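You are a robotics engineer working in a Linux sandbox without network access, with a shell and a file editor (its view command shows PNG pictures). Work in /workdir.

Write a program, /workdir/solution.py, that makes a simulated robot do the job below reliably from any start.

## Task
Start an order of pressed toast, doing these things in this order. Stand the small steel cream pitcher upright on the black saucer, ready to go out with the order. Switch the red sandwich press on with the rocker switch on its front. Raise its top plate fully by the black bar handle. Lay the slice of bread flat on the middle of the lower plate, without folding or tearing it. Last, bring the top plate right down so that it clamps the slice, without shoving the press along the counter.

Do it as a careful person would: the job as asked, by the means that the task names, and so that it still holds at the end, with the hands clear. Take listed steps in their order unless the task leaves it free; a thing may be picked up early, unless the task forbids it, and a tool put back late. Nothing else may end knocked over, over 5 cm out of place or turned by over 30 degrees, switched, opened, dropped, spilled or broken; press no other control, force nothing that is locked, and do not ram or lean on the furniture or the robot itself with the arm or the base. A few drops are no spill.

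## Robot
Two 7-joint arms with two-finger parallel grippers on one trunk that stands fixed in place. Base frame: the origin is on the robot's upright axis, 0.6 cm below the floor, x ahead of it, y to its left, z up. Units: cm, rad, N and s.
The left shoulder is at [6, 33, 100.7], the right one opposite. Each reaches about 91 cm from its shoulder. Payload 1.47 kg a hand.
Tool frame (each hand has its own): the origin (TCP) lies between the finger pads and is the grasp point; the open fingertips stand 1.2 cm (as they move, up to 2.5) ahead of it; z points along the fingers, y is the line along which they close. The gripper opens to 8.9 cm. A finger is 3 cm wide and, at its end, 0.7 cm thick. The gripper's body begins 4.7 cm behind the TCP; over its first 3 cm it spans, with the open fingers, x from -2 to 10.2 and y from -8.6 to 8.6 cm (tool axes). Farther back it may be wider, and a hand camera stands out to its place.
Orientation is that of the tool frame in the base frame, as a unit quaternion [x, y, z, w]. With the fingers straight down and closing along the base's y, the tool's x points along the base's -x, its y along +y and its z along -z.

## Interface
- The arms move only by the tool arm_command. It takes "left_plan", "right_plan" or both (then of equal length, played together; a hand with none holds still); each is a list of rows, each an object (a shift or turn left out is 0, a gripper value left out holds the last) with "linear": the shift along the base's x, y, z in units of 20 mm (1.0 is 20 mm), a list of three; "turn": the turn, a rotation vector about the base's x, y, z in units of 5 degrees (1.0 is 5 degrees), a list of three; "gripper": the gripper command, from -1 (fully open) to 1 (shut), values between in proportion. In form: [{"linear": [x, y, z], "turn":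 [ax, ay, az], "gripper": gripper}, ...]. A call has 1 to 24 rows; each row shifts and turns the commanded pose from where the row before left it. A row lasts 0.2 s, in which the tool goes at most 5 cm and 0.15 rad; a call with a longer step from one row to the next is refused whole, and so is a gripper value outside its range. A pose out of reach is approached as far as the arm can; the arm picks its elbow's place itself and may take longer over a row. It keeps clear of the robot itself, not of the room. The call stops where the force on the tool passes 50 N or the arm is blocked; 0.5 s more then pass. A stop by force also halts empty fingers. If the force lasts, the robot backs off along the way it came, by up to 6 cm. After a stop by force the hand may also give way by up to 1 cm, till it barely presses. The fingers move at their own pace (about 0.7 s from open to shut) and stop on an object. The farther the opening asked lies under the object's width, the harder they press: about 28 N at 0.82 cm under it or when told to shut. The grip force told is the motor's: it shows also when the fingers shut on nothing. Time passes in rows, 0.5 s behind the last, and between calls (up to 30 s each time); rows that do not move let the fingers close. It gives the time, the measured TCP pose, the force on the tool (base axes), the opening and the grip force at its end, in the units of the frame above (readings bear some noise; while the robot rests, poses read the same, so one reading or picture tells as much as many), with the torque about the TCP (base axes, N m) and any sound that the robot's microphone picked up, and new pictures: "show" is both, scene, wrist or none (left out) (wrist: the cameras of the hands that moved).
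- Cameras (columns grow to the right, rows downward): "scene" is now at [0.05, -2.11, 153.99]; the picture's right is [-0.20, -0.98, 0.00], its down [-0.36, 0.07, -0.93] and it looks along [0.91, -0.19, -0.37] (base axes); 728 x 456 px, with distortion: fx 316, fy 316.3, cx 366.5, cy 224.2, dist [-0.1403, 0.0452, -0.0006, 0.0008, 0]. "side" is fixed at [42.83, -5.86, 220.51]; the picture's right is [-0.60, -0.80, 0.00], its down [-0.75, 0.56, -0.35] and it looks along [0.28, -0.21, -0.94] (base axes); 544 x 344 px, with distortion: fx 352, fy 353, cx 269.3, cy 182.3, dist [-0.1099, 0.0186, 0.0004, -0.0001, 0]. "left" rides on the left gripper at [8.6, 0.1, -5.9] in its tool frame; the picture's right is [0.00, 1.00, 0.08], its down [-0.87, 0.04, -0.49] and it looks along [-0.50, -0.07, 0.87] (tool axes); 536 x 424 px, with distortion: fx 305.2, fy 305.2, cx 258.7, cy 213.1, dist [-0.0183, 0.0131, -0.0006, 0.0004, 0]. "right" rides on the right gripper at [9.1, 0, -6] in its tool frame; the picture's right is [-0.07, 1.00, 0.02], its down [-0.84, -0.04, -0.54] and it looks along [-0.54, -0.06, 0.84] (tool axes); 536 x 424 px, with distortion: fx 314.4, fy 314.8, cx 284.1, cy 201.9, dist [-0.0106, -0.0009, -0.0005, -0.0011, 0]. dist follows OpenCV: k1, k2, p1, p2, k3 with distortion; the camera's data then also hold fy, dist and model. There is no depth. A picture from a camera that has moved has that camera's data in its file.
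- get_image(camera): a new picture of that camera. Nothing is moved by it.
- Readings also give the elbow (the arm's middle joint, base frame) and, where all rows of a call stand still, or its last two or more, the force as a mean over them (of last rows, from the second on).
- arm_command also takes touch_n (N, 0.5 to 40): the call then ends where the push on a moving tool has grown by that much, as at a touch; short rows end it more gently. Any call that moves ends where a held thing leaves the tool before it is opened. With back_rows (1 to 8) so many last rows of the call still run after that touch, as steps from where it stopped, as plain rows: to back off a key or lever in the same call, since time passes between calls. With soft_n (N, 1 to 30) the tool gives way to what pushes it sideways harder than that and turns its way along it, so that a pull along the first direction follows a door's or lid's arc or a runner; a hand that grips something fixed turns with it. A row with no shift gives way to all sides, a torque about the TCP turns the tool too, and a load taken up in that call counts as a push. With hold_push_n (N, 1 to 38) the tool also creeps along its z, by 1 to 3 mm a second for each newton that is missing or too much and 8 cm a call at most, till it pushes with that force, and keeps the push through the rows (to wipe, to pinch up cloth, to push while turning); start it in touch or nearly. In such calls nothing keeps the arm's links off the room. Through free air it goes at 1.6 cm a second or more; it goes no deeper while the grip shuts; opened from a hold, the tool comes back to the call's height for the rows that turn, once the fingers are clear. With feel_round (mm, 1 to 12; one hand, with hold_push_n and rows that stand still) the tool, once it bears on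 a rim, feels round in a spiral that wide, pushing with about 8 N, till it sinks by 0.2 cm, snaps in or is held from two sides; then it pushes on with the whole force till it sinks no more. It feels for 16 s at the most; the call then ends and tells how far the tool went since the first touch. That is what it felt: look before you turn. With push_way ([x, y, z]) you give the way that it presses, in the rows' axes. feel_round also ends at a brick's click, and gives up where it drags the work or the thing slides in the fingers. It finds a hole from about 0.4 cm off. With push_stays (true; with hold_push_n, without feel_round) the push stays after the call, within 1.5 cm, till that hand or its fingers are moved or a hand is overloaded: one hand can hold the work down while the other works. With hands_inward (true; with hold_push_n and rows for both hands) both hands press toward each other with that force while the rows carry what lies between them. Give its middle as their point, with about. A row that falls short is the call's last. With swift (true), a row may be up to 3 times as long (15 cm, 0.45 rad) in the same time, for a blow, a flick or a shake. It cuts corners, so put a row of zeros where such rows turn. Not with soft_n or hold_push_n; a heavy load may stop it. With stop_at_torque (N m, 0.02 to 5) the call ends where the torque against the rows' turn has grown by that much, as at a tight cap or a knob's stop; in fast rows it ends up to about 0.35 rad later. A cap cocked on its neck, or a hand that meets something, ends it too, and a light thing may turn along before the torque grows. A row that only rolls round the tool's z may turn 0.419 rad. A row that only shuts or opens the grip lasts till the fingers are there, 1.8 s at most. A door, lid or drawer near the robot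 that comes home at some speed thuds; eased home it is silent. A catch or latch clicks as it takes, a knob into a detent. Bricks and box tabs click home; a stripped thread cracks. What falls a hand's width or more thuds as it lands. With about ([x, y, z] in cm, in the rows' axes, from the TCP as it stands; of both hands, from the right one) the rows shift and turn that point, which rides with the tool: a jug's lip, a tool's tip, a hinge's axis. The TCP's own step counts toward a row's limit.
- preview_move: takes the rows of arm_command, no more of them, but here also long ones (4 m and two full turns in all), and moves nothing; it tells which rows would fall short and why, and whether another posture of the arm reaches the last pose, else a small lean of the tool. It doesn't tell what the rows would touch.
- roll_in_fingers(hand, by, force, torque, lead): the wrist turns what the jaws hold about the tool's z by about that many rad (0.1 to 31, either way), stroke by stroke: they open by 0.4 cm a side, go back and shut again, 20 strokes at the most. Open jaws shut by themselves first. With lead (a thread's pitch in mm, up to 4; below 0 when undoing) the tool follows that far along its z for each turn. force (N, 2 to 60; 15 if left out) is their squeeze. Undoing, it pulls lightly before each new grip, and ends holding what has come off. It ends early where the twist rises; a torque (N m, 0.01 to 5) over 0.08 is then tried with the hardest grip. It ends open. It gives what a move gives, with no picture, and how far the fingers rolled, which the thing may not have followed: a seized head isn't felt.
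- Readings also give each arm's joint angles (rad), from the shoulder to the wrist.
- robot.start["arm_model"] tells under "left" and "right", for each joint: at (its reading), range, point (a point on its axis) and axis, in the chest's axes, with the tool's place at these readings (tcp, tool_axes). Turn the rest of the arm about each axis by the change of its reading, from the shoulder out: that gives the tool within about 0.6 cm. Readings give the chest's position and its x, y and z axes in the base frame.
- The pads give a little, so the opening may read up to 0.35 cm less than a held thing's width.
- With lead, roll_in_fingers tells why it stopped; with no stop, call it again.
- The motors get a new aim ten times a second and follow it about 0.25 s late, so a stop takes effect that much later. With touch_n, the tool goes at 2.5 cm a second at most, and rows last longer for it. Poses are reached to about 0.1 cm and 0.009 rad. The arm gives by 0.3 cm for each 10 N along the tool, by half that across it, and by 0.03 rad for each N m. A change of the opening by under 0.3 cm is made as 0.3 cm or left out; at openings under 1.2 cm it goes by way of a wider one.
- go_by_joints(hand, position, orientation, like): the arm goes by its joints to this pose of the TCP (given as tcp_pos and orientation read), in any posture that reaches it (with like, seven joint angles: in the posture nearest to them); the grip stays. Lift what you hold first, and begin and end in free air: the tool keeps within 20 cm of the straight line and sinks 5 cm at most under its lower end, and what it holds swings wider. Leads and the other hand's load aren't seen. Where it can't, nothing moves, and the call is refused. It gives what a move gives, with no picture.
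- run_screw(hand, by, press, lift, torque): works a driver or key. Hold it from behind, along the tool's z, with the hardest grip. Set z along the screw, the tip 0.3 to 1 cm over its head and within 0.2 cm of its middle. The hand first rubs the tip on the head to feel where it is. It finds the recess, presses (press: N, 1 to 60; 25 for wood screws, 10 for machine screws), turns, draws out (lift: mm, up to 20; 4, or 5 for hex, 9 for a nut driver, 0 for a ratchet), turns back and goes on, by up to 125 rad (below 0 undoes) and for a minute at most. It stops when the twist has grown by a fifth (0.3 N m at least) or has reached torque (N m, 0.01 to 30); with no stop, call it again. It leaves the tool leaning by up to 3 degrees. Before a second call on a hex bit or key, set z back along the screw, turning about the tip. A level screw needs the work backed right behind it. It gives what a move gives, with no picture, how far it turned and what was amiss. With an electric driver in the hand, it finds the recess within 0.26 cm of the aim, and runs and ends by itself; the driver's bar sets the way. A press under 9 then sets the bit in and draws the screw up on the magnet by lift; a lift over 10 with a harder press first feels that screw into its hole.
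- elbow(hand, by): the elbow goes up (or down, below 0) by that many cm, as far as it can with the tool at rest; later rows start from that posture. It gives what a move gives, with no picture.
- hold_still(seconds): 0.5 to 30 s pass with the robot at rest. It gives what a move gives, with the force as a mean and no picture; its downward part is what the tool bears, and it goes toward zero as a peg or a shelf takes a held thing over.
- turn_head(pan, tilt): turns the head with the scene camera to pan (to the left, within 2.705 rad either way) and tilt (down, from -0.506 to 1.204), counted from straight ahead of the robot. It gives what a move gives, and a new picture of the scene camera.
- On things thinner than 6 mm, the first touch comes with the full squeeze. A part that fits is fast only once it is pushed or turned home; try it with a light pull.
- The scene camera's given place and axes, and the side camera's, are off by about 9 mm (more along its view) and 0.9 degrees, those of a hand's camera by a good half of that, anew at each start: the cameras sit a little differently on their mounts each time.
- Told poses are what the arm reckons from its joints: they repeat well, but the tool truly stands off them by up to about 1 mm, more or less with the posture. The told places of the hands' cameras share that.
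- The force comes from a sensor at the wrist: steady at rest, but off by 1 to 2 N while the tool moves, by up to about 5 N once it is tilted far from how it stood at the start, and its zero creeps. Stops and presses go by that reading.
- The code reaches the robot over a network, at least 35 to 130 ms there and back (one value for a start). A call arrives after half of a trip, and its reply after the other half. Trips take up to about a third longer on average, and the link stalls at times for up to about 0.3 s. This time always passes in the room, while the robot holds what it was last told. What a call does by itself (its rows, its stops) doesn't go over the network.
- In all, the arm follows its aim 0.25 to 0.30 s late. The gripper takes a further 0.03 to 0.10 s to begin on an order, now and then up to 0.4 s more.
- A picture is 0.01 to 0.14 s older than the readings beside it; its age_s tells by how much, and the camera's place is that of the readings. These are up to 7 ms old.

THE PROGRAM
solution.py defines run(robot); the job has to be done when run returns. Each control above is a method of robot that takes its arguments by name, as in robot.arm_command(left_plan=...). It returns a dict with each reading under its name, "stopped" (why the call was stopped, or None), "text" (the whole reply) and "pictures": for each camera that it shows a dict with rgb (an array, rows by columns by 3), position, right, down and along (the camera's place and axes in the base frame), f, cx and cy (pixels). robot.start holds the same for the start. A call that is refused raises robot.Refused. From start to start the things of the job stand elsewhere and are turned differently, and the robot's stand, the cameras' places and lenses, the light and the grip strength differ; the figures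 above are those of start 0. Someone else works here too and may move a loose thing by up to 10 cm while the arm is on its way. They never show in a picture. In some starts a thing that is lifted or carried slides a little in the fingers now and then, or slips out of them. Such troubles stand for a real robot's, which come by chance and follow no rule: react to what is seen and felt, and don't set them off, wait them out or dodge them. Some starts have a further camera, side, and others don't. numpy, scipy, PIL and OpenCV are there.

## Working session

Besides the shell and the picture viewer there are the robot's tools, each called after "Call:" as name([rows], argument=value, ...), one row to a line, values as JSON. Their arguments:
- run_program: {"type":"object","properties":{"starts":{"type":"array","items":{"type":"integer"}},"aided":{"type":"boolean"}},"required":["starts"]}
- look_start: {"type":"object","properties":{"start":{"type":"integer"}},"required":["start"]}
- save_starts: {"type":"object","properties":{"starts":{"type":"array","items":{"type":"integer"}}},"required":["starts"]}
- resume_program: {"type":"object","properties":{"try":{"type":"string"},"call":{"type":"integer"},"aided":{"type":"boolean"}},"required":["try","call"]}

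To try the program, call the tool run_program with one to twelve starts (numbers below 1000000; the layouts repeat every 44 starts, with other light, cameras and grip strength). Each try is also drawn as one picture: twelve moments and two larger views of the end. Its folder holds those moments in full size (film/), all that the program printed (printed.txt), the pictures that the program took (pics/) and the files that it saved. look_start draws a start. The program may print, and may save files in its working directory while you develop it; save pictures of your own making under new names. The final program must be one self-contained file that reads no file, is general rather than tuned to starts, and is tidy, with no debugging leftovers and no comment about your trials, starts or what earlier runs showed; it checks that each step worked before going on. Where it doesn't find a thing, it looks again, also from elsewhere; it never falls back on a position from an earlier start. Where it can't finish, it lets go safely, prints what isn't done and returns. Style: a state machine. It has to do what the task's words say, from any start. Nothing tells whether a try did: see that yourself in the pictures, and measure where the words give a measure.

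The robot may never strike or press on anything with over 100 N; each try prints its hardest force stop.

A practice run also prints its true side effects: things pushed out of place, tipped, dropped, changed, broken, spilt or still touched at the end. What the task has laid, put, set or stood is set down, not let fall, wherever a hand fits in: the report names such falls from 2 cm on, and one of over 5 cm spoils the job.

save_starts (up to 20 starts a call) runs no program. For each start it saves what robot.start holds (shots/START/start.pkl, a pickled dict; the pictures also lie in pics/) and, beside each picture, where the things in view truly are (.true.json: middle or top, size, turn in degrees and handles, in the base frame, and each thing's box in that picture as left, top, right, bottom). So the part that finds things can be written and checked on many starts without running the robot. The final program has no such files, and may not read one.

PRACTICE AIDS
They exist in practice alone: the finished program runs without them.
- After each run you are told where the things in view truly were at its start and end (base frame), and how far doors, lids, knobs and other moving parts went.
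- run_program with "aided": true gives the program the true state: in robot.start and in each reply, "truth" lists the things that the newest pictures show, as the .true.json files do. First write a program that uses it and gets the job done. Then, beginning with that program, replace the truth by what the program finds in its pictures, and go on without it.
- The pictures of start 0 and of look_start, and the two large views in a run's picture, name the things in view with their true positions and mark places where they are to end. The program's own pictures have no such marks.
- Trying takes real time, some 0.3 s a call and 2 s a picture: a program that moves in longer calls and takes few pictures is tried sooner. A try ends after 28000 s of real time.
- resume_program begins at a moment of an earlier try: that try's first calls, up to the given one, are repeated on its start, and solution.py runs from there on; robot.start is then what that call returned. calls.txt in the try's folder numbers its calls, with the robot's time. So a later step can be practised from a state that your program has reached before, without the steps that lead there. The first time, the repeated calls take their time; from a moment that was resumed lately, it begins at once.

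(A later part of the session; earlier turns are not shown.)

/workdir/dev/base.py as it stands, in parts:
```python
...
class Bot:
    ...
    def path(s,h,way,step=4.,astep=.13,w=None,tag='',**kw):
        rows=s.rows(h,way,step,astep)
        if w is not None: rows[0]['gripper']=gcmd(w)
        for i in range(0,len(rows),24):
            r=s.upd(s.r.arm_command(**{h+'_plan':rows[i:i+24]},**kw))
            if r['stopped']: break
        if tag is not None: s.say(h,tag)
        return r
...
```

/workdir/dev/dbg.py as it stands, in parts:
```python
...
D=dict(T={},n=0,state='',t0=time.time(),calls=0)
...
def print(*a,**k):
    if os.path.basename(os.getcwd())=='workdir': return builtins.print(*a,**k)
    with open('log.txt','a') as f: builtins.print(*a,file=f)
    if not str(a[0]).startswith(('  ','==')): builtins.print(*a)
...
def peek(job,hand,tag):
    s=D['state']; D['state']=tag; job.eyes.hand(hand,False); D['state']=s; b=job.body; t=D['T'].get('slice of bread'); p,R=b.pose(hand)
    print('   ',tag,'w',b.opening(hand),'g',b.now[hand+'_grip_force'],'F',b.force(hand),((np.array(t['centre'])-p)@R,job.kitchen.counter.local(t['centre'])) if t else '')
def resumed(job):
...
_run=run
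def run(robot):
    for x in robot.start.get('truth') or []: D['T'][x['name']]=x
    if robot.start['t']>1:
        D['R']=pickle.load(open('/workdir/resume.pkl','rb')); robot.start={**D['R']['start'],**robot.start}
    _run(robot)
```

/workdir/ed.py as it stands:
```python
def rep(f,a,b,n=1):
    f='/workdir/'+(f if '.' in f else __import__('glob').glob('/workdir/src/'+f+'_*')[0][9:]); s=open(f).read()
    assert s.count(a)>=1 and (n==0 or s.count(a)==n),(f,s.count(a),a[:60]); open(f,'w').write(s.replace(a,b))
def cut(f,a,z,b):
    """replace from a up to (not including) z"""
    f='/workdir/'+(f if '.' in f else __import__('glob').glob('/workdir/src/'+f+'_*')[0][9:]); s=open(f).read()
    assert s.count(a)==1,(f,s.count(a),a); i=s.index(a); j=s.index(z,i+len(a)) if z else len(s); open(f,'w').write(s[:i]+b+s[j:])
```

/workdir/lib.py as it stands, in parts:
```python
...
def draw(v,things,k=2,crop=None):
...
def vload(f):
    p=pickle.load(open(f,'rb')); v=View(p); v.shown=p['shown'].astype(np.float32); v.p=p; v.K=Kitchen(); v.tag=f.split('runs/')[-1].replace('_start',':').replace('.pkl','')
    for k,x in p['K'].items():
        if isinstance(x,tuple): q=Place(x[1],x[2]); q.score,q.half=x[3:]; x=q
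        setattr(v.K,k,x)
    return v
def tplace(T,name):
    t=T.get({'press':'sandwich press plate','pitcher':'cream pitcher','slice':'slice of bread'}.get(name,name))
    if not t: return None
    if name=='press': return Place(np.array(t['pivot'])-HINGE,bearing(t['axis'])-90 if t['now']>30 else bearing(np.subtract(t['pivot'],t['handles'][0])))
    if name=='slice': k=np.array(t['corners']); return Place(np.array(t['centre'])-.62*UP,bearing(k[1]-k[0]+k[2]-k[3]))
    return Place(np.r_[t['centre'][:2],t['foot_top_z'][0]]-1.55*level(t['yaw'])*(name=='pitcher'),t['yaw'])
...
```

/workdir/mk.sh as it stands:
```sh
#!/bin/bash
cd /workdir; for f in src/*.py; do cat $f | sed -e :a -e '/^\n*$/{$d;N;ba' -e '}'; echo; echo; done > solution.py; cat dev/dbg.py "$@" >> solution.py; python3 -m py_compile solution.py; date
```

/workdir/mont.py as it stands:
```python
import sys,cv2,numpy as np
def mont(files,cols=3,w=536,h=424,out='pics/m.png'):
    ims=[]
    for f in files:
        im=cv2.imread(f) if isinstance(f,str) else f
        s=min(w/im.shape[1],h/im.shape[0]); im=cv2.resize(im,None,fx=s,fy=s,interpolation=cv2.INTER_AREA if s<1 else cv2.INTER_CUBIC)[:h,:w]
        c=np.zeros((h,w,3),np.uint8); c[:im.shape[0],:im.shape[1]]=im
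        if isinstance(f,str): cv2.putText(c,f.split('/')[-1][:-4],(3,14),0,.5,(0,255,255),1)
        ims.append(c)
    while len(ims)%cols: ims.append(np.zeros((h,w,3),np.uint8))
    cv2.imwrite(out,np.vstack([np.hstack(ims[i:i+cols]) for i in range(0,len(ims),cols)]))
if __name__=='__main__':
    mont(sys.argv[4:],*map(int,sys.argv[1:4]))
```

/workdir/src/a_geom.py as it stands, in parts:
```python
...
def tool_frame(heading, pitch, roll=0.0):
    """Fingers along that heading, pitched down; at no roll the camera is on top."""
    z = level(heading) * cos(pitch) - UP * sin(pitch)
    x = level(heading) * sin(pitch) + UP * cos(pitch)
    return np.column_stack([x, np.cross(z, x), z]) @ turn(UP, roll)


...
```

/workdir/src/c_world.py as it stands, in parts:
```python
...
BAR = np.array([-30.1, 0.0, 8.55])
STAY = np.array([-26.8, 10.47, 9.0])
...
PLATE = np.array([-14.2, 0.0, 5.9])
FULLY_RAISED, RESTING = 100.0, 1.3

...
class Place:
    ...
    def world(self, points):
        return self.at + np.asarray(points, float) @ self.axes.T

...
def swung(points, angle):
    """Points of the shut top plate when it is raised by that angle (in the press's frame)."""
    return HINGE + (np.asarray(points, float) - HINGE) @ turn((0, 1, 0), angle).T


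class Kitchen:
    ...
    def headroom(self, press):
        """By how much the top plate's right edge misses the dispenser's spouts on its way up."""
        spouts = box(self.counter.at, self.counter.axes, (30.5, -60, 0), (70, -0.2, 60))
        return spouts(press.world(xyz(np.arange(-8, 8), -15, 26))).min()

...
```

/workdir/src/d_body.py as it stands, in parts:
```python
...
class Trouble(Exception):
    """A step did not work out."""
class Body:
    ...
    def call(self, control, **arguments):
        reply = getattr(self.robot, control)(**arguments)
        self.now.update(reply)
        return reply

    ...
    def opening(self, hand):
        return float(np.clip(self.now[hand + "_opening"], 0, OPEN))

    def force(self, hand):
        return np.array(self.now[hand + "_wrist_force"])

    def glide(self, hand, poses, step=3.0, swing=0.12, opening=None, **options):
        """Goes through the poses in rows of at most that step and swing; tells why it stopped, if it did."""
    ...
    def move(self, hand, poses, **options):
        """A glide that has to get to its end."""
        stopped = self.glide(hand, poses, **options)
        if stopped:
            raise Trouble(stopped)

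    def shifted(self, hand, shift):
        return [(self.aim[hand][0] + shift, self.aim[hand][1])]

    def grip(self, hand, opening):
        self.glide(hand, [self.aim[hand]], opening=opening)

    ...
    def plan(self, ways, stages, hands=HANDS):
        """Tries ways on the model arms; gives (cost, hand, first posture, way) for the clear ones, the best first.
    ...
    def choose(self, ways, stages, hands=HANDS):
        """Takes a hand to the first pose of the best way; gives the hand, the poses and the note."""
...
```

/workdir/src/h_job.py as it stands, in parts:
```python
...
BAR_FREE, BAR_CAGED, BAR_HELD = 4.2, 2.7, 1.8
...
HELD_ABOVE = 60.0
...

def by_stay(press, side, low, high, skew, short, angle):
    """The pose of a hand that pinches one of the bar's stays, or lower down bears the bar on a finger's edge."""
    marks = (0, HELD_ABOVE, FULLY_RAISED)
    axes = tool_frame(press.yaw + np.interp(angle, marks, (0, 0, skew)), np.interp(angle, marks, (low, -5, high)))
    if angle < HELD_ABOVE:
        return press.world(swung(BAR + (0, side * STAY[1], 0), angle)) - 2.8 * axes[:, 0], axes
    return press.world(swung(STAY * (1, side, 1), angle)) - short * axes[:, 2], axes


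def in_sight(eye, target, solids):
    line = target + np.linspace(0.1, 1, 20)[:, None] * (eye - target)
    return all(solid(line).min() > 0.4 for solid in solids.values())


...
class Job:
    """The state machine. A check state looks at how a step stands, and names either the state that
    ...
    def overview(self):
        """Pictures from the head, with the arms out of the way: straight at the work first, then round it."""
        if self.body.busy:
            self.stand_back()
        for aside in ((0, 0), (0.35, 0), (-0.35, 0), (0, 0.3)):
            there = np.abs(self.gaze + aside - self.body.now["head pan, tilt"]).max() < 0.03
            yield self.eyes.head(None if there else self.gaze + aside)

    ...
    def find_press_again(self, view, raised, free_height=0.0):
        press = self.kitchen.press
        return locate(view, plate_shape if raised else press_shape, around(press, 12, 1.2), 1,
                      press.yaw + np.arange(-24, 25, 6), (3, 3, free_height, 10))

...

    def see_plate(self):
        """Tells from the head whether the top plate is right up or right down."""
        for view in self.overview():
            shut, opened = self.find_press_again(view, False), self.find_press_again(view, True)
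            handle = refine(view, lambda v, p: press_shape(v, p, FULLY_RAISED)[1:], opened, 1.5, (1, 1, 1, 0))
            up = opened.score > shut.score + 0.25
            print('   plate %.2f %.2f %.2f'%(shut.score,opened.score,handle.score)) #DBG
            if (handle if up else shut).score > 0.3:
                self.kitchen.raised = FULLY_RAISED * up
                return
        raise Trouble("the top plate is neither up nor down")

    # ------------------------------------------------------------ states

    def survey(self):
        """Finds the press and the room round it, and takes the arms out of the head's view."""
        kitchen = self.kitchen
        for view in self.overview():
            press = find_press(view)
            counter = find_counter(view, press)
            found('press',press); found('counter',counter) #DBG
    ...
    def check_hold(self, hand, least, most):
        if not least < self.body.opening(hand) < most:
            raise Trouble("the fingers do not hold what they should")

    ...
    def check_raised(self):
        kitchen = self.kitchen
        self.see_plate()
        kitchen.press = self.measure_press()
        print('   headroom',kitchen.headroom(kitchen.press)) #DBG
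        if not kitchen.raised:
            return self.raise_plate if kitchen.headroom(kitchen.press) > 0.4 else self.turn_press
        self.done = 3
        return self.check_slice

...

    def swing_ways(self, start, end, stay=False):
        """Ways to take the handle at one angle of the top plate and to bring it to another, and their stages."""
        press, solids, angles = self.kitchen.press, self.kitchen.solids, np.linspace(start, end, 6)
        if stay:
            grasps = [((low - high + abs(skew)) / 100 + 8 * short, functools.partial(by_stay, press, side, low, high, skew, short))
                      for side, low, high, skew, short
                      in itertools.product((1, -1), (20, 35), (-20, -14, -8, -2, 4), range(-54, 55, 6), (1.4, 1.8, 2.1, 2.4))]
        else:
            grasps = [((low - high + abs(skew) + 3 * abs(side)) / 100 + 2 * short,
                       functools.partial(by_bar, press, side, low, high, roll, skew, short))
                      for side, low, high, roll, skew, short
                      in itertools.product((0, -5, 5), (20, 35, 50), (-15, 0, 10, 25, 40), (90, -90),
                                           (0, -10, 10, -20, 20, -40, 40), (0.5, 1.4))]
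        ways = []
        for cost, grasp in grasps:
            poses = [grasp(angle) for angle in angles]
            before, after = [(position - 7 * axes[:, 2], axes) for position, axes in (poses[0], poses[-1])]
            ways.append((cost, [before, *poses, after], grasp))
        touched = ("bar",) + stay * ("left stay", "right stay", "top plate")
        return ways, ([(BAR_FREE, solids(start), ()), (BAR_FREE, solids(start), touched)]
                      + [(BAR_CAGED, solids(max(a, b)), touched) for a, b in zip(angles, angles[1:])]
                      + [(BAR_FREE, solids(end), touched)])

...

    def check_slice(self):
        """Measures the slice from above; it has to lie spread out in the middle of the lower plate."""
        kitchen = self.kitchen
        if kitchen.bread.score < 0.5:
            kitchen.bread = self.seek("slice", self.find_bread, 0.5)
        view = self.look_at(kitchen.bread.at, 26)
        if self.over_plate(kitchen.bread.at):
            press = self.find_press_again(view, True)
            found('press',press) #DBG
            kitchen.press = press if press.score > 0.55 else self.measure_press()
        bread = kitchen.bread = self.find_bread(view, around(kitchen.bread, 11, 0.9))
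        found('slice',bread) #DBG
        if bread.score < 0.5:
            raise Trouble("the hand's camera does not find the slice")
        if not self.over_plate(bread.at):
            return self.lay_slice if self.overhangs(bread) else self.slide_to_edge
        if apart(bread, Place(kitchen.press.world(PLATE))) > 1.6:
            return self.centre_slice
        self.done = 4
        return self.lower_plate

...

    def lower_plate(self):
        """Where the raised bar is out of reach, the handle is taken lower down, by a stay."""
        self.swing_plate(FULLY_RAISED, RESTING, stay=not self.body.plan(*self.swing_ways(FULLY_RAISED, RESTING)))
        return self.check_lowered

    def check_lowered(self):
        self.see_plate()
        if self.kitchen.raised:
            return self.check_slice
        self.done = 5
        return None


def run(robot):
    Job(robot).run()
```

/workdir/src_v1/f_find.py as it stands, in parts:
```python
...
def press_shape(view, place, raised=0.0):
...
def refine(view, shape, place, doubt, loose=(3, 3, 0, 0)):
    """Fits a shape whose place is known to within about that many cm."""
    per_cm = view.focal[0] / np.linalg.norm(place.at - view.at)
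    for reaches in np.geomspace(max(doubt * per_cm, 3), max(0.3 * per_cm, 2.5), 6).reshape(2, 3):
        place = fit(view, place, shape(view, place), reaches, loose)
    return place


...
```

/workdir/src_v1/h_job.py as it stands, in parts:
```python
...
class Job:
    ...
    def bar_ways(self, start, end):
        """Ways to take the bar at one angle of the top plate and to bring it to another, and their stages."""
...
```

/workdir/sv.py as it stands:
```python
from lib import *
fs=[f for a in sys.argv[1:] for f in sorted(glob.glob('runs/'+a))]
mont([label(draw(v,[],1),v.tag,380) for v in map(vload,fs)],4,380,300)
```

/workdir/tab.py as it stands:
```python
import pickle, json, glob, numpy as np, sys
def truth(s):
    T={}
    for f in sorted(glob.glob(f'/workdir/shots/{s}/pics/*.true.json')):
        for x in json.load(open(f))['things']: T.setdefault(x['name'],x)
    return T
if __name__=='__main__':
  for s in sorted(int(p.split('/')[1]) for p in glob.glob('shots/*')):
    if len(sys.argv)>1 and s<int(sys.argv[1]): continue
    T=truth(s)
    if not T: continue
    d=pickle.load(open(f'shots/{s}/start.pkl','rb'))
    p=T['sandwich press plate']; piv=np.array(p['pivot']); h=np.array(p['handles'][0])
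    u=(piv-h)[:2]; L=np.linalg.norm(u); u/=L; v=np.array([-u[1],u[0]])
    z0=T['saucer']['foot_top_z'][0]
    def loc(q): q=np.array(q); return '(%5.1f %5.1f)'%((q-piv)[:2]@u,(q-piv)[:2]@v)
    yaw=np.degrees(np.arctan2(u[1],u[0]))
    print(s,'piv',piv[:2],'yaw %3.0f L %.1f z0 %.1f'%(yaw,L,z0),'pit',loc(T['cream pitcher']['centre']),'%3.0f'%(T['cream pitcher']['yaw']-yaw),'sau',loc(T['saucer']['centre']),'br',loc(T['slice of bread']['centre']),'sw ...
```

```bash
cd /workdir && cut -c1-170 runs/016_start0/log.txt; python3 sv.py '016_start0/v*'
```

```text
== lower_plate call 96 t 195.3 real 0
   refused it found no way there; nothing moved
   refused it found no way there; nothing moved
   posture off [-0.01  0.   -0.06 -0.01 -0.27 -0.01  0.28]
   chose right 20.86 (1, 35, 4, 0, 2.1) [ 0.28  0.58 -0.38  1.3  -0.24 -0.22  0.44]
    arc w 2.39 g 18.1 F [0.3 3.9 0. ] (array([-23.85,  11.29,  -3.6 ]), array([14.71, 22.27,  6.42]))
   arc 100.0 60.0 59.9 [0.28 3.9  0.  ] [-0.08  0.22 -0.37]
   stopped: stopped in row 7 (right hand): the force on the tool passed its limit at 82 N (the readings are from after the stop); the commanded pose is now the measured o
lower_plate: stopped in row 7 (right hand): the force on the tool passed its limit at 82 N (the readings are from after the stop); the commanded pose is now the measured 
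== check_lowered call 108 t 221.3 real 66
   posture off [-0.01  0.   -0.02  0.   -0.12 -0.01  0.1 ]
    heard: click, thud
    heard: thud
   plate 0.04 0.19 0.00
   plate 0.03 0.19 0.00
   plate 0.04 0.22 0.00
   plate 0.03 0.22 0.08
check_lowered: the top plate is neither up nor down
== check_lowered call 115 t 232.6 real 112
   plate 0.03 0.20 0.00
   plate 0.03 0.19 0.00
   plate 0.04 0.18 0.00
   plate 0.04 0.23 0.07
check_lowered: the top plate is neither up nor down
== check_lowered call 119 t 239.2 real 124
   plate 0.03 0.24 0.10
   plate 0.03 0.19 0.00
   plate 0.04 0.19 0.00
   plate 0.03 0.24 0.07
check_lowered: the top plate is neither up nor down
```

View /workdir/runs/016_start0/film.png

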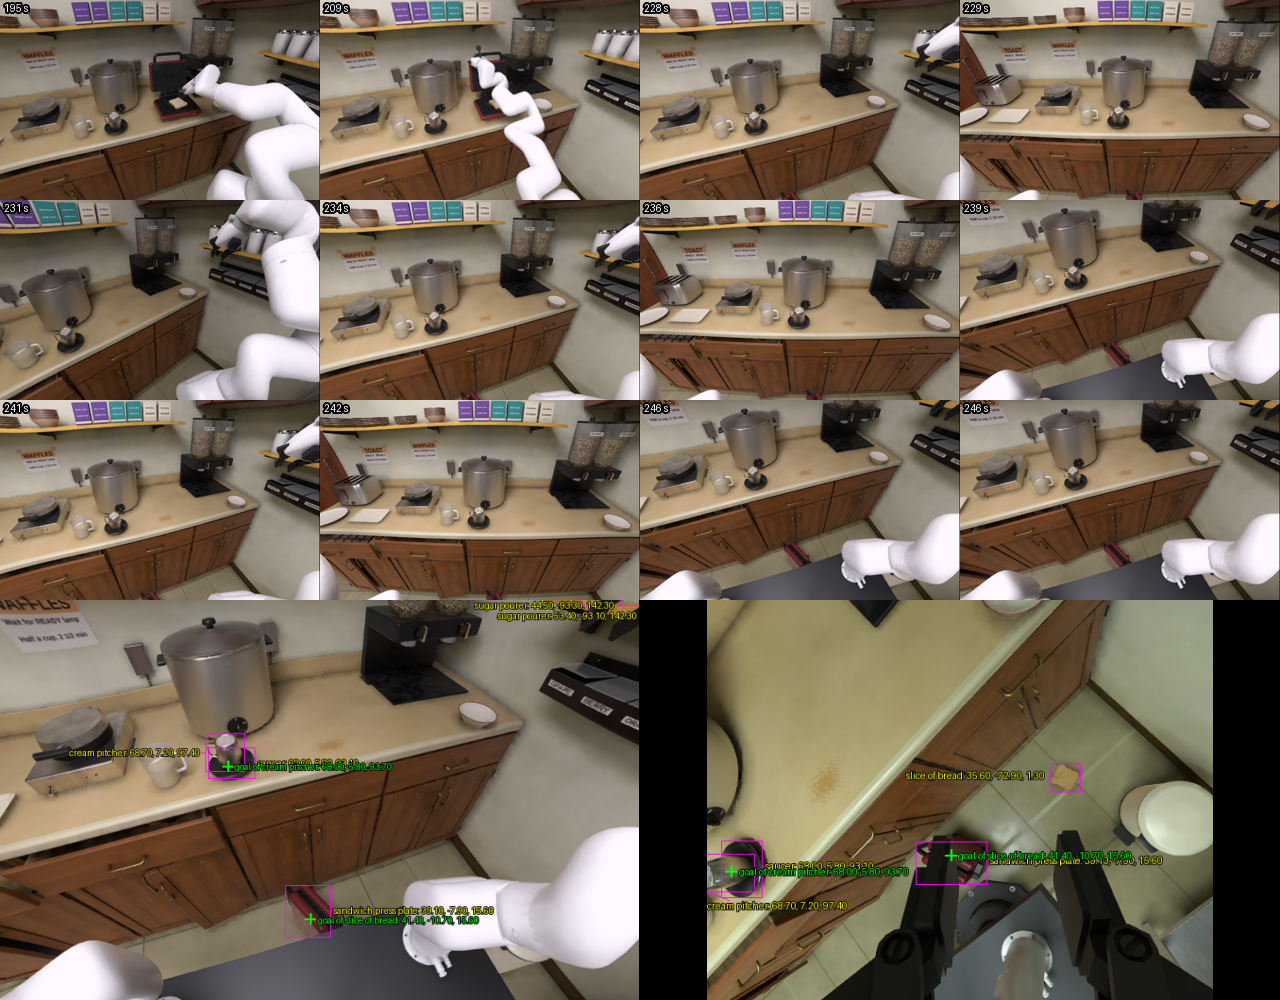

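```bash
cd /workdir && sed -n 97,112p runs/016_start0/calls.txt | cut -c1-220; python3 - <<'E'
from lib import *
v=vload(glob.glob('runs/016_start0/v01*')[0]); t=tplace(v.p['truth'],'press'); p,R=v.p['pose']
print((t.world(swung(BAR+(0,10.47,0),59.9))-p)@R,(t.world(swung(STAY,59.9))-p)@R)
import os
fs=sorted(glob.glob('runs/016_start0/film/*')); print([os.path.basename(f) for f in fs])
mont([draw(v,[],1)]+[cv2.resize(cv2.imread(f)[120:330,300:560],None,fx=2,fy=2) for f in fs[3:6:2]],3,536,424)
E
```

```text
97 202.0 s arm_command
98 203.4 s go_by_joints
99 205.0 s go_by_joints
100 208.6 s arm_command
101 210.3 s arm_command
102 211.1 s arm_command
103 215.9 s arm_command
104 216.0 s get_image
105 217.0 s arm_command
106 218.9 s arm_command
107 219.7 s arm_command
108 221.3 s arm_command
109 223.5 s go_by_joints
110 225.8 s go_by_joints
111 227.6 s go_by_joints
112 227.6 s get_image
[ 3.12 -0.24  0.26] [ 0.3  -0.15  2.03]
['00_195s.png', '01_209s.png', '02_228s.png', '03_229s.png', '04_231s.png', '05_234s.png', '06_236s.png', '07_239s.png', '08_241s.png', '09_242s.png', '10_246s.png', '11_246s.png']
```

View /workdir/pics/m.png

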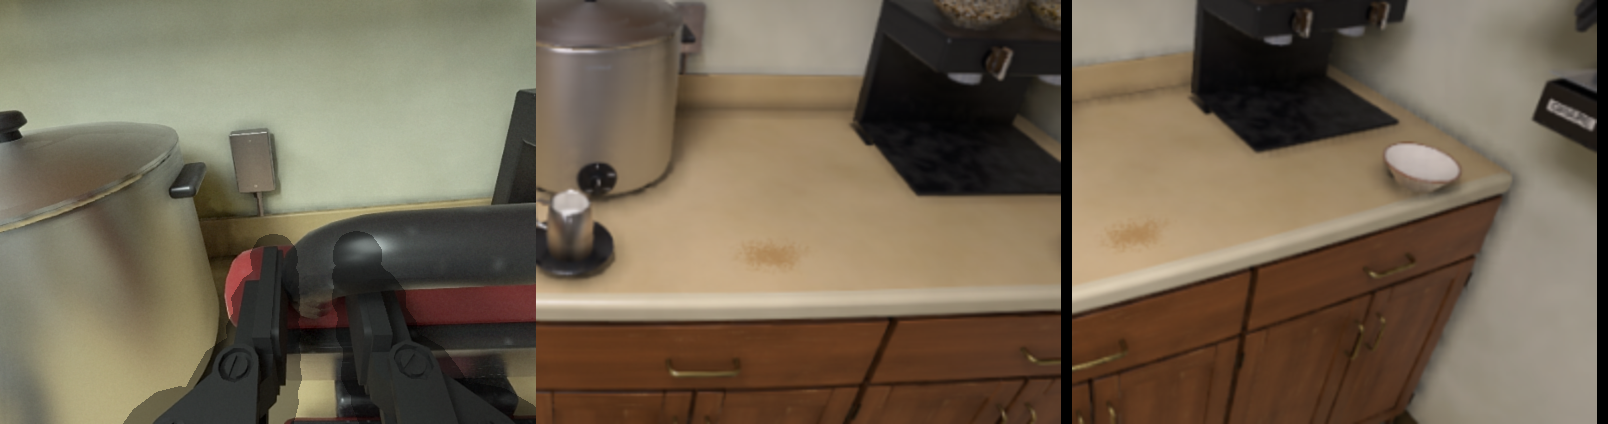

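```bash
cd /workdir && cat > dev/e9.py <<'E'

def _lp(self):
    K,b=self.kitchen,self.body; P=K.press
    h,po,g=b.choose(*self.swing_ways(100,RESTING,True))
    def say(t,pic=False):
        b.call('get_image',camera=h)
        T=D['T']['sandwich press plate']
        print(t,b.now['t'],'lid',T['now'],'F',b.force(h),'w',b.opening(h),T['pivot']); return T['now']
    for goal in (87,84,82,80,78,76):
        now=round(D['T']['sandwich press plate']['now'])
        b.glide(h,[g(a) for a in np.linspace(min(now,88),now,6)],step=.8); b.grip(h,BAR_HELD)
        b.glide(h,[g(a) for a in np.linspace(now,goal,2+(now-goal)//2)[1:]],hold_push_n=1.5,push_way=[0,0,-1]); say('at%d'%goal)
        b.grip(h,3.6); say(' let'); b.call('hold_still',seconds=3)
        if say(' let')<goal-3: break
    raise SystemExit
Job.lower_plate=_lp; _lp.__name__='lower_plate'
E
./mk.sh dev/e9.py
```

```text
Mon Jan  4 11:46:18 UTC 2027
```

Call:
resume_program(try="012_start0", call=96, aided=true)

```text
start 0: the program ran to its end; ended at 258 s after 45 calls; force stops 0; side effects: press lid is still touched; picture: runs/017_start0/film.png
truly, at the start (base frame, cm): cream pitcher middle [82.3, -12.5, 96.5], turned 81.0 degrees; saucer middle [68.0, 5.8, 93.1], turned -33.0 degrees; sandwich press switch middle [62.8, -49.0, 94.8], turned to -7.0 degrees (shut -7.0, open 7.0); sandwich press plate middle [74.3, -38.0, 101.3], turned to -0.0 degrees (shut 0.0, open 100.0); slice of bread middle [68.5, -13.2, 92.7]; batter cup middle [68.0, 24.6, 97.5], turned -96.0 degrees
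truly, at the end (base frame, cm): cream pitcher middle [68.7, 7.2, 97.4], turned 71.0 degrees; saucer middle [68.0, 5.8, 93.1], turned -33.0 degrees; sandwich press switch middle [63.0, -48.9, 94.8], turned to 7.0 degrees (shut -7.0, open 7.0); sandwich press plate middle [86.4, -38.1, 113.2], turned to 72.9 degrees (shut 0.0, open 100.0); slice of bread middle [73.7, -38.5, 98.6]; second sandwich press plate top [75.0, -38.0, 97.9], turned -90.0 degrees; sandwich press middle [76.7, -38.0, 95.4], turned -90.0 degrees; soup kettle lid middle [98.2, 3.5, 124.5], turned -84.0 degrees; oatmeal box middle [102.6, -26.5, 156.7], turned -88.0 degrees; oatmeal box middle [102.9, -37.0, 156.7], turned -88.0 degrees; rice puffs box middle [102.2, -16.0, 156.7], turned -88.0 degrees; soup kettle heat dial middle [80.8, 1.6, 97.2], turned to 210.0 degrees (shut 210.0, open 0.0); soup kettle middle [98.2, 3.5, 107.0], turned -84.0 degrees; rice puffs box middle [101.9, -5.5, 156.7], turned -88.0 degrees; oat ring knob middle [90.0, -69.9, 118.5], turned to 0.0 degrees (shut 0.0, open 300.0)
truly, parts that move: sandwich press switch turns from -7 (shut) to 7 (open) degrees: -7 at the start, -7 to 7 on the way, 7 at the end; sandwich press plate turns from 0 (shut) to 100 (open) degrees: -0 at the start, -0 to 100 on the way, 72.9 at the end; oat ring knob turns from 0 (shut) to 300 (open) degrees: 0 at the start, 0 to 0 on the way, 0 at the end; soup drawer slides from 0 (shut) to 340 (open) mm: 0 at the start, 0 to 0 on the way, 0 at the end; soup kettle heat dial turns from 210 (shut) to 0 (open) degrees: 210 at the start, 210 to 210 on the way, 210 at the end
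at87 210.3 lid 86.8 F [0.4 3.2 0.9] w 2.28 [88.4, -38.1, 99.2]
 let 211.3 lid 100.0 F [-0.6  0.   0.1] w 3.55 [88.4, -38.1, 99.1]
 let 214.9 lid 100.0 F [-0.5  0.1  0.1] w 3.55 [88.4, -38.1, 99.2]
at84 221.7 lid 84.0 F [0.7 4.9 0.8] w 2.2 [88.4, -38.1, 99.2]
 let 223.1 lid 100.0 F [-0.5  0.1  0.2] w 3.55 [88.8, -38.1, 98.9]
 let 226.7 lid 100.0 F [-0.4  0.1  0.2] w 3.55 [88.4, -38.1, 99.2]
at82 234.0 lid 81.9 F [0.9 7.7 0.8] w 2.28 [88.5, -38.1, 99.2]
 let 235.5 lid 81.9 F [-0.4  0.2  0. ] w 3.65 [88.5, -38.1, 99.2]
 let 239.1 lid 81.9 F [-0.4  0.2  0.1] w 3.65 [88.5, -38.1, 99.2]
at80 243.4 lid 80.0 F [0.5 8.3 0.2] w 2.39 [88.5, -38.1, 99.2]
 let 244.9 lid 80.0 F [-0.4  0.2  0. ] w 3.55 [88.5, -38.1, 99.2]
 let 248.4 lid 80.0 F [-0.3  0.1  0. ] w 3.55 [88.5, -38.1, 99.2]
at78 252.4 lid 78.0 F [0.2 9.4 0.9] w 2.39 [88.5, -38.1, 99.2]
 let 253.9 lid 72.9 F [-1.1  0.2  0.1] w 3.55 [88.5, -38.1, 99.2]
 let 257.5 lid 72.9 F [-1.1  0.3  0.8] w 3.55 [88.5, -38.1, 99.2]
```

```bash
cd /workdir && export OMP_NUM_THREADS=1 OPENBLAS_NUM_THREADS=1 && python3 - <<'E'
from ed import *
rep('c','FULLY_RAISED, RESTING = 100.0, 1.3','FULLY_RAISED, BALANCED, RESTING = 100.0, 81.0, 1.3')
cut('h','def by_stay(','def in_sight(','''def by_stay(press, side, pitch, skew, short, angle):
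    """The pose of a hand that pinches one of the bar's stays with its fingertips."""
    axes = tool_frame(press.yaw + skew, pitch)
    return press.world(swung(STAY * (1, side, 1), angle)) - short * axes[:, 2], axes


''')
cut('h','    def see_plate(','    # ------------------------------------------------------------ states','''    def see_plate(self):
        """Tells from the head whether the top plate lies shut, stands balanced or leans on its stop."""
        for view in self.overview():
            shut, opened = self.find_press_again(view, False), self.find_press_again(view, True)
            fits = {0.0: shut.score} if opened.score < shut.score + 0.25 else {
                angle: refine(view, lambda v, p: press_shape(v, p, angle)[1:], opened, 1.5, (0.5, 0.5, 0.3, 0)).score
                for angle in (BALANCED, FULLY_RAISED)}
            print('   plate %.2f %.2f'%(shut.score,opened.score),np.array(list(fits.values()))) #DBG
            if max(fits.values()) > 0.3:
                self.kitchen.raised = max(fits, key=fits.get)
                return
        raise Trouble("the top plate is neither up nor down")

''')
rep('h','''        if not kitchen.raised:
            return self.raise_plate if kitchen.headroom(kitchen.press) > 0.4 else self.turn_press
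''','''        if not kitchen.raised and kitchen.headroom(kitchen.press) < 0.4:
            return self.turn_press
        if kitchen.raised < FULLY_RAISED:
            return self.raise_plate
''')
cut('h','    def swing_ways(','    def check_slice(','''    def bar_ways(self, end):
        grasps = [((low - high + abs(skew) + 3 * abs(side)) / 100 + 2 * short,
                   functools.partial(by_bar, self.kitchen.press, side, low, high, roll, skew, short))
                  for side, low, high, roll, skew, short in itertools.product(
                      (0, -5, 5), (20, 35, 50), (-15, 0, 10, 25, 40), (90, -90), (0, -10, 10, -20, 20, -40, 40), (0.5, 1.4))]
        return self.swing_ways(grasps, end, ("bar",))

    def stay_ways(self, end):
        grasps = [(abs(skew) / 100 + 8 * short, functools.partial(by_stay, self.kitchen.press, side, pitch, skew, short))
                  for side, pitch, skew, short in itertools.product(
                      (1, -1), range(-14, 11, 6), range(-54, 55, 6), (1.4, 1.8, 2.1, 2.4))]
        return self.swing_ways(grasps, end, ("bar", "left stay", "right stay", "top plate"))

    def swing_ways(self, grasps, end, touched):
        """Ways to bring the top plate to that angle with one of these (cost, grasp), and their stages."""
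        solids, angles, ways = self.kitchen.solids, np.linspace(self.kitchen.raised, end, 5), []
        for cost, grasp in grasps:
            poses = [grasp(angle) for angle in angles]
            before, after = [(position - 7 * axes[:, 2], axes) for position, axes in (poses[0], poses[-1])]
            ways.append((cost, [before, *poses, after], grasp))
        return ways, ([(BAR_FREE, solids(), ()), (BAR_FREE, solids(), touched)]
                      + [(BAR_CAGED, solids(max(a, b)), touched) for a, b in zip(angles, angles[1:])]
                      + [(BAR_FREE, solids(end), touched)])

    def swing_plate(self, ways, end):
        """Swings the top plate by its handle. Low down its weight keeps it on a finger, and the grip is loose;
        higher up it is held, and pressed lightly toward the hinge so that the press stays on its feet."""
        body, start = self.body, self.kitchen.raised
        hand, poses, grasp = body.choose(*ways(end))

        def swing(to):
            now = min(np.arange(0, 100.5, 0.5), key=lambda angle: np.linalg.norm(grasp(angle)[0] - body.aim[hand][0]))
            stops = [now] + [HELD_ABOVE] * int(min(now, to) < HELD_ABOVE < max(now, to)) + [to]
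            for a, b in zip(stops, stops[1:]):
                arc = map(grasp, np.linspace(a, b, int(abs(b - a) / 2) + 2)[1:])
                if max(a, b) > HELD_ABOVE:
                    body.grip(hand, BAR_HELD)
                    self.check_hold(hand, 1.95, 2.7)
                    body.move(hand, arc, hold_push_n=1.5, push_way=[0, 0, -1])
                else:
                    body.grip(hand, BAR_CAGED)
                    body.move(hand, arc)
                peek(self,hand,'arc'); print('   arc',a,b,D['T'].get('sandwich press plate',{}).get('now'),body.force(hand)@self.kitchen.press.axes,body.aim[hand][0]-grasp(b)[0]) #DBG

        try:
            body.move(hand, poses[1:2], step=0.5, touch_n=6)
            body.grip(hand, BAR_HELD)
            self.check_hold(hand, 1.95, 2.7)
            try:
                swing(end)
            except Trouble:
                swing(start)
                raise
            self.kitchen.raised = end
        finally:
            body.grip(hand, BAR_FREE)
            if body.glide(hand, body.shifted(hand, -7 * body.aim[hand][1][:, 2]), step=0.5, touch_n=5) and start > end > HELD_ABOVE:
                body.glide(hand, poses[-2::-1], step=1)

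    def raise_plate(self):
        """Past its balance the plate leans back onto its stop, should the arm not reach all the way."""
        self.swing_plate(self.bar_ways, next((end for end in (98, 95, 91) if self.body.plan(*self.bar_ways(end))), 88))
        return self.check_raised

''')
cut('h','    def lower_plate(','def run(robot):','''    def lower_plate(self):
        """Where the raised bar is out of reach, the plate is first drawn by a stay to where it stands balanced."""
        if self.body.plan(*self.bar_ways(RESTING)):
            self.swing_plate(self.bar_ways, RESTING)
        else:
            self.swing_plate(self.stay_ways, BALANCED)
        return self.check_lowered

    def check_lowered(self):
        self.see_plate()
        if self.kitchen.raised:
            return self.lower_plate if self.kitchen.raised == BALANCED else self.check_slice
        self.done = 5
        return None


''')
rep('dev/dbg.py',"    print('   ',tag,'w'","    if tag!='arc': print('   ',tag,'w'")
E
cat > t9.py <<'E'
from lib import *
for f in sorted(glob.glob('runs/01[12]*/v*raise_plate_scene*')):
    v=vload(f); j=Job.__new__(Job); j.kitchen=v.K; j.overview=lambda:[v]; j.see_plate()
E
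python3 t9.py; ./mk.sh
```

```text
   plate 0.27 0.86 [0.   0.75]
   plate 0.34 0.86 [0.07 0.77]
   plate 0.34 0.90 [0.11 0.73]
   plate 0.33 0.89 [0.02 0.73]
   plate 0.34 0.88 [0.   0.37]
   plate 0.30 0.80 [0.   0.73]
   plate 0.31 0.90 [0.14 0.6 ]
   plate 0.36 0.79 [0.07 0.75]
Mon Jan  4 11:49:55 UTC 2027
```

Call:
resume_program(try="012_start0", call=96, aided=true)

```text
start 0: the program ran to its end; ended at 287 s after 52 calls; force stops 0; side effects: none; picture: runs/018_start0/film.png
truly, at the start (base frame, cm): cream pitcher middle [82.3, -12.5, 96.5], turned 81.0 degrees; saucer middle [68.0, 5.8, 93.1], turned -33.0 degrees; sandwich press switch middle [62.8, -49.0, 94.8], turned to -7.0 degrees (shut -7.0, open 7.0); sandwich press plate middle [74.3, -38.0, 101.3], turned to -0.0 degrees (shut 0.0, open 100.0); slice of bread middle [68.5, -13.2, 92.7]; batter cup middle [68.0, 24.6, 97.5], turned -96.0 degrees
truly, at the end (base frame, cm): cream pitcher middle [68.7, 7.2, 97.4], turned 71.0 degrees; saucer middle [68.0, 5.8, 93.1], turned -33.0 degrees; sandwich press switch middle [63.1, -49.2, 94.8], turned to 7.0 degrees (shut -7.0, open 7.0); sandwich press plate middle [93.1, -38.0, 112.6], turned to 100.0 degrees (shut 0.0, open 100.0); slice of bread middle [73.7, -38.6, 98.6]; second sandwich press plate top [75.1, -38.1, 97.9], turned -90.0 degrees; sandwich press middle [76.8, -38.1, 95.4], turned -90.0 degrees; soup drawer middle [74.0, -15.5, 76.7], slid to 0.0 (shut 0.0, open 34.0); soup kettle heat dial middle [80.8, 1.6, 97.2], turned to 210.0 degrees (shut 210.0, open 0.0); bowl middle [65.6, -71.6, 94.4], turned 163.0 degrees
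truly, parts that move: sandwich press switch turns from -7 (shut) to 7 (open) degrees: -7 at the start, -7 to 7 on the way, 7 at the end; sandwich press plate turns from 0 (shut) to 100 (open) degrees: -0 at the start, -0 to 100 on the way, 100 at the end; oat ring knob turns from 0 (shut) to 300 (open) degrees: 0 at the start, 0 to 0 on the way, 0 at the end; soup drawer slides from 0 (shut) to 340 (open) mm: 0 at the start, 0 to 0 on the way, 0 at the end; soup kettle heat dial turns from 210 (shut) to 0 (open) degrees: 210 at the start, 210 to 210 on the way, 210 at the end; sugar pourer lid turns from 0 (shut) to 100 (open) degrees: -0 at the start, -0 to -0 on the way, -0 at the end; grape bin lid turns from 0 (shut) to 85 (open) degrees: 6.4 at the start, 6.4 to 6.4 on the way, 6.4 at the end; sugar pourer lid turns from 0 (shut) to 100 (open) degrees: -0 at the start, -0 to -0 on the way, -0 at the end
lower_plate: the hand fell short
centre_slice: the slice is not where it was
centre_slice: the slice is not where it was
check_slice: the hand's camera does not find the slice
```

```bash
cd /workdir && cut -c1-170 runs/018_start0/log.txt
```

```text
== lower_plate call 96 t 195.3 real 0
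   refused it found no way there; nothing moved
   posture off [-0.    0.01 -0.06 -0.01 -0.27 -0.01  0.3 ]
   chose right 20.55 (1, 4, 0, 2.1) [ 0.28  0.58 -0.38  1.3  -0.24 -0.22  0.44]
   arc 100.0 81.0 80.8 [1.59 3.41 1.1 ] [-0.03  0.25 -0.38]
   stopped: stopped in row 9 (right hand): TOUCH [array([ 0.1,  0. , -1.7])]
== check_lowered call 107 t 221.0 real 42
   plate 0.34 0.90 [0.13 0.72]
== check_slice call 111 t 228.0 real 50
   chose right 0.14 [(0, 70)] [ 0.08 -0.18 -0.21  2.11  0.2   0.5  -0.34]
   fingers right [-0.32  0.47  0.63] 0.89
   found press <[ 88.52 -38.21  92.08] 0.1> 0.86  err [ 0.12 -0.11  0.03] 0.1
   found slice <[ 73.61 -38.63  97.98] 15.0> 1.00 [5.71 5.49] err [ 0.01 -0.13 -0.  ] -0.4
== lower_plate call 115 t 232.7 real 56
   posture off [ 0.55  0.18 -0.81  0.27  2.25 -0.48 -1.73]
   chose right 19.43 (1, -2, -6, 1.8) [ 0.61  0.76 -0.85  1.31  0.12 -0.32  0.43]
   arc 96.0 100.0 100.0 [-2.5   0.01  1.1 ] [-0.04  0.06 -0.16]
   stopped: stopped in row 5 (right hand): TOUCH [array([-2.2,  0.3,  1.8])]
lower_plate: the hand fell short
== check_lowered call 128 t 263.3 real 113
   plate 0.26 0.89 [0.14 0.73]
== check_slice call 131 t 267.8 real 119
   chose right 0.14 [(0, 70)] [ 0.08 -0.19 -0.2   2.11  0.2   0.5  -0.34]
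   fingers right [-0.32  0.49  0.63] 0.9
   found press <[ 88.66 -38.17  92.08] 0.8> 0.87  err [ 0.16 -0.17  0.03] 0.2
   found slice <[ 68.41 -33.42  97.98] 58.0> 0.64 [5.85 4.2 ] err [-5.29  5.18 -0.  ] 43.3
== centre_slice call 135 t 273.1 real 126
   chose right 0.85 [(<[ 74.46 -38.37  97.98] 58.0>, np.float64(3.597527641610144), 75)] [-0.02  0.18 -0.    1.43  0.02  1.27 -0.09]
   fingers right [-0.29  0.48  0.63] 0.65
   found slice <[ 68.5  -28.78  97.98] 44.0> 0.53 [6.99 2.93] err [-5.2   9.82 -0.  ] 29.3
centre_slice: the slice is not where it was
== check_slice call 138 t 276.5 real 131
   chose right 0.13 [(0, 70)] [ 0.17 -0.38 -0.19  2.3  -0.02  0.49 -0.08]
   fingers right [-0.29  0.5   0.63] 0.89
   found press <[ 88.57 -38.07  92.08] 0.9> 0.79  err [ 0.07 -0.07  0.03] 0.3
   found slice <[ 69.4  -31.17  97.98] 86.0> 0.91 [5.96 5.14] err [-4.3   7.43 -0.  ] -18.7
== centre_slice call 141 t 280.2 real 136
   chose right 0.86 [(<[ 74.38 -38.28  97.98] 86.0>, np.float64(3.597527641610144), 75)] [ 0.02  0.22 -0.    1.37  0.01  1.28 -0.04]
   fingers right [ 0.66  0.13 -0.43] 0.24
   found slice <[ 71.13 -33.96  97.98] 28.0> 0.70 [6.54 4.32] err [-2.57  4.64 -0.  ] 13.3
centre_slice: the slice is not where it was
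== check_slice call 144 t 283.7 real 141
   chose right 0.13 [(0, 70)] [ 0.03 -0.34 -0.01  2.27  0.06  0.48 -0.09]
   fingers right [-0.32  0.48  0.65] 0.9
   found press <[ 88.63 -38.    92.08] 0.8> 0.74  err [0.13 0.   0.03] 0.3
   found slice <[ 59.56 -40.11  92.08] 90.7> 0.28  err [-14.14  -1.51  -5.9 ] -14.1
check_slice: the hand's camera does not find the slice
```

```bash
cd /workdir && sed -n 97,128p runs/018_start0/calls.txt | tr '\n' ';' | sed 's/ s arm_command//g'; python3 sv.py '018_start0/v0[1-7]*' '018_start0/v10*'
```

```text
97 200.8;98 202.4 s go_by_joints;99 203.9 s go_by_joints;100 207.4;101 209.2;102 210.0;103 212.5;104 212.6 s get_image;105 213.6;106 215.9;107 221.0;108 223.2 s go_by_joints;109 225.8 s go_by_joints;110 228.0 s go_by_joints;111 228.0 s get_image;112 230.1 s go_by_joints;113 231.5 s go_by_joints;114 232.7;115 232.7 s get_image;116 238.2;117 241.8 s go_by_joints;118 246.5;119 248.4;120 249.2;121 250.3;122 251.1;123 252.9;124 252.9 s get_image;125 254.2;126 255.7;127 261.9;128 263.3;
```

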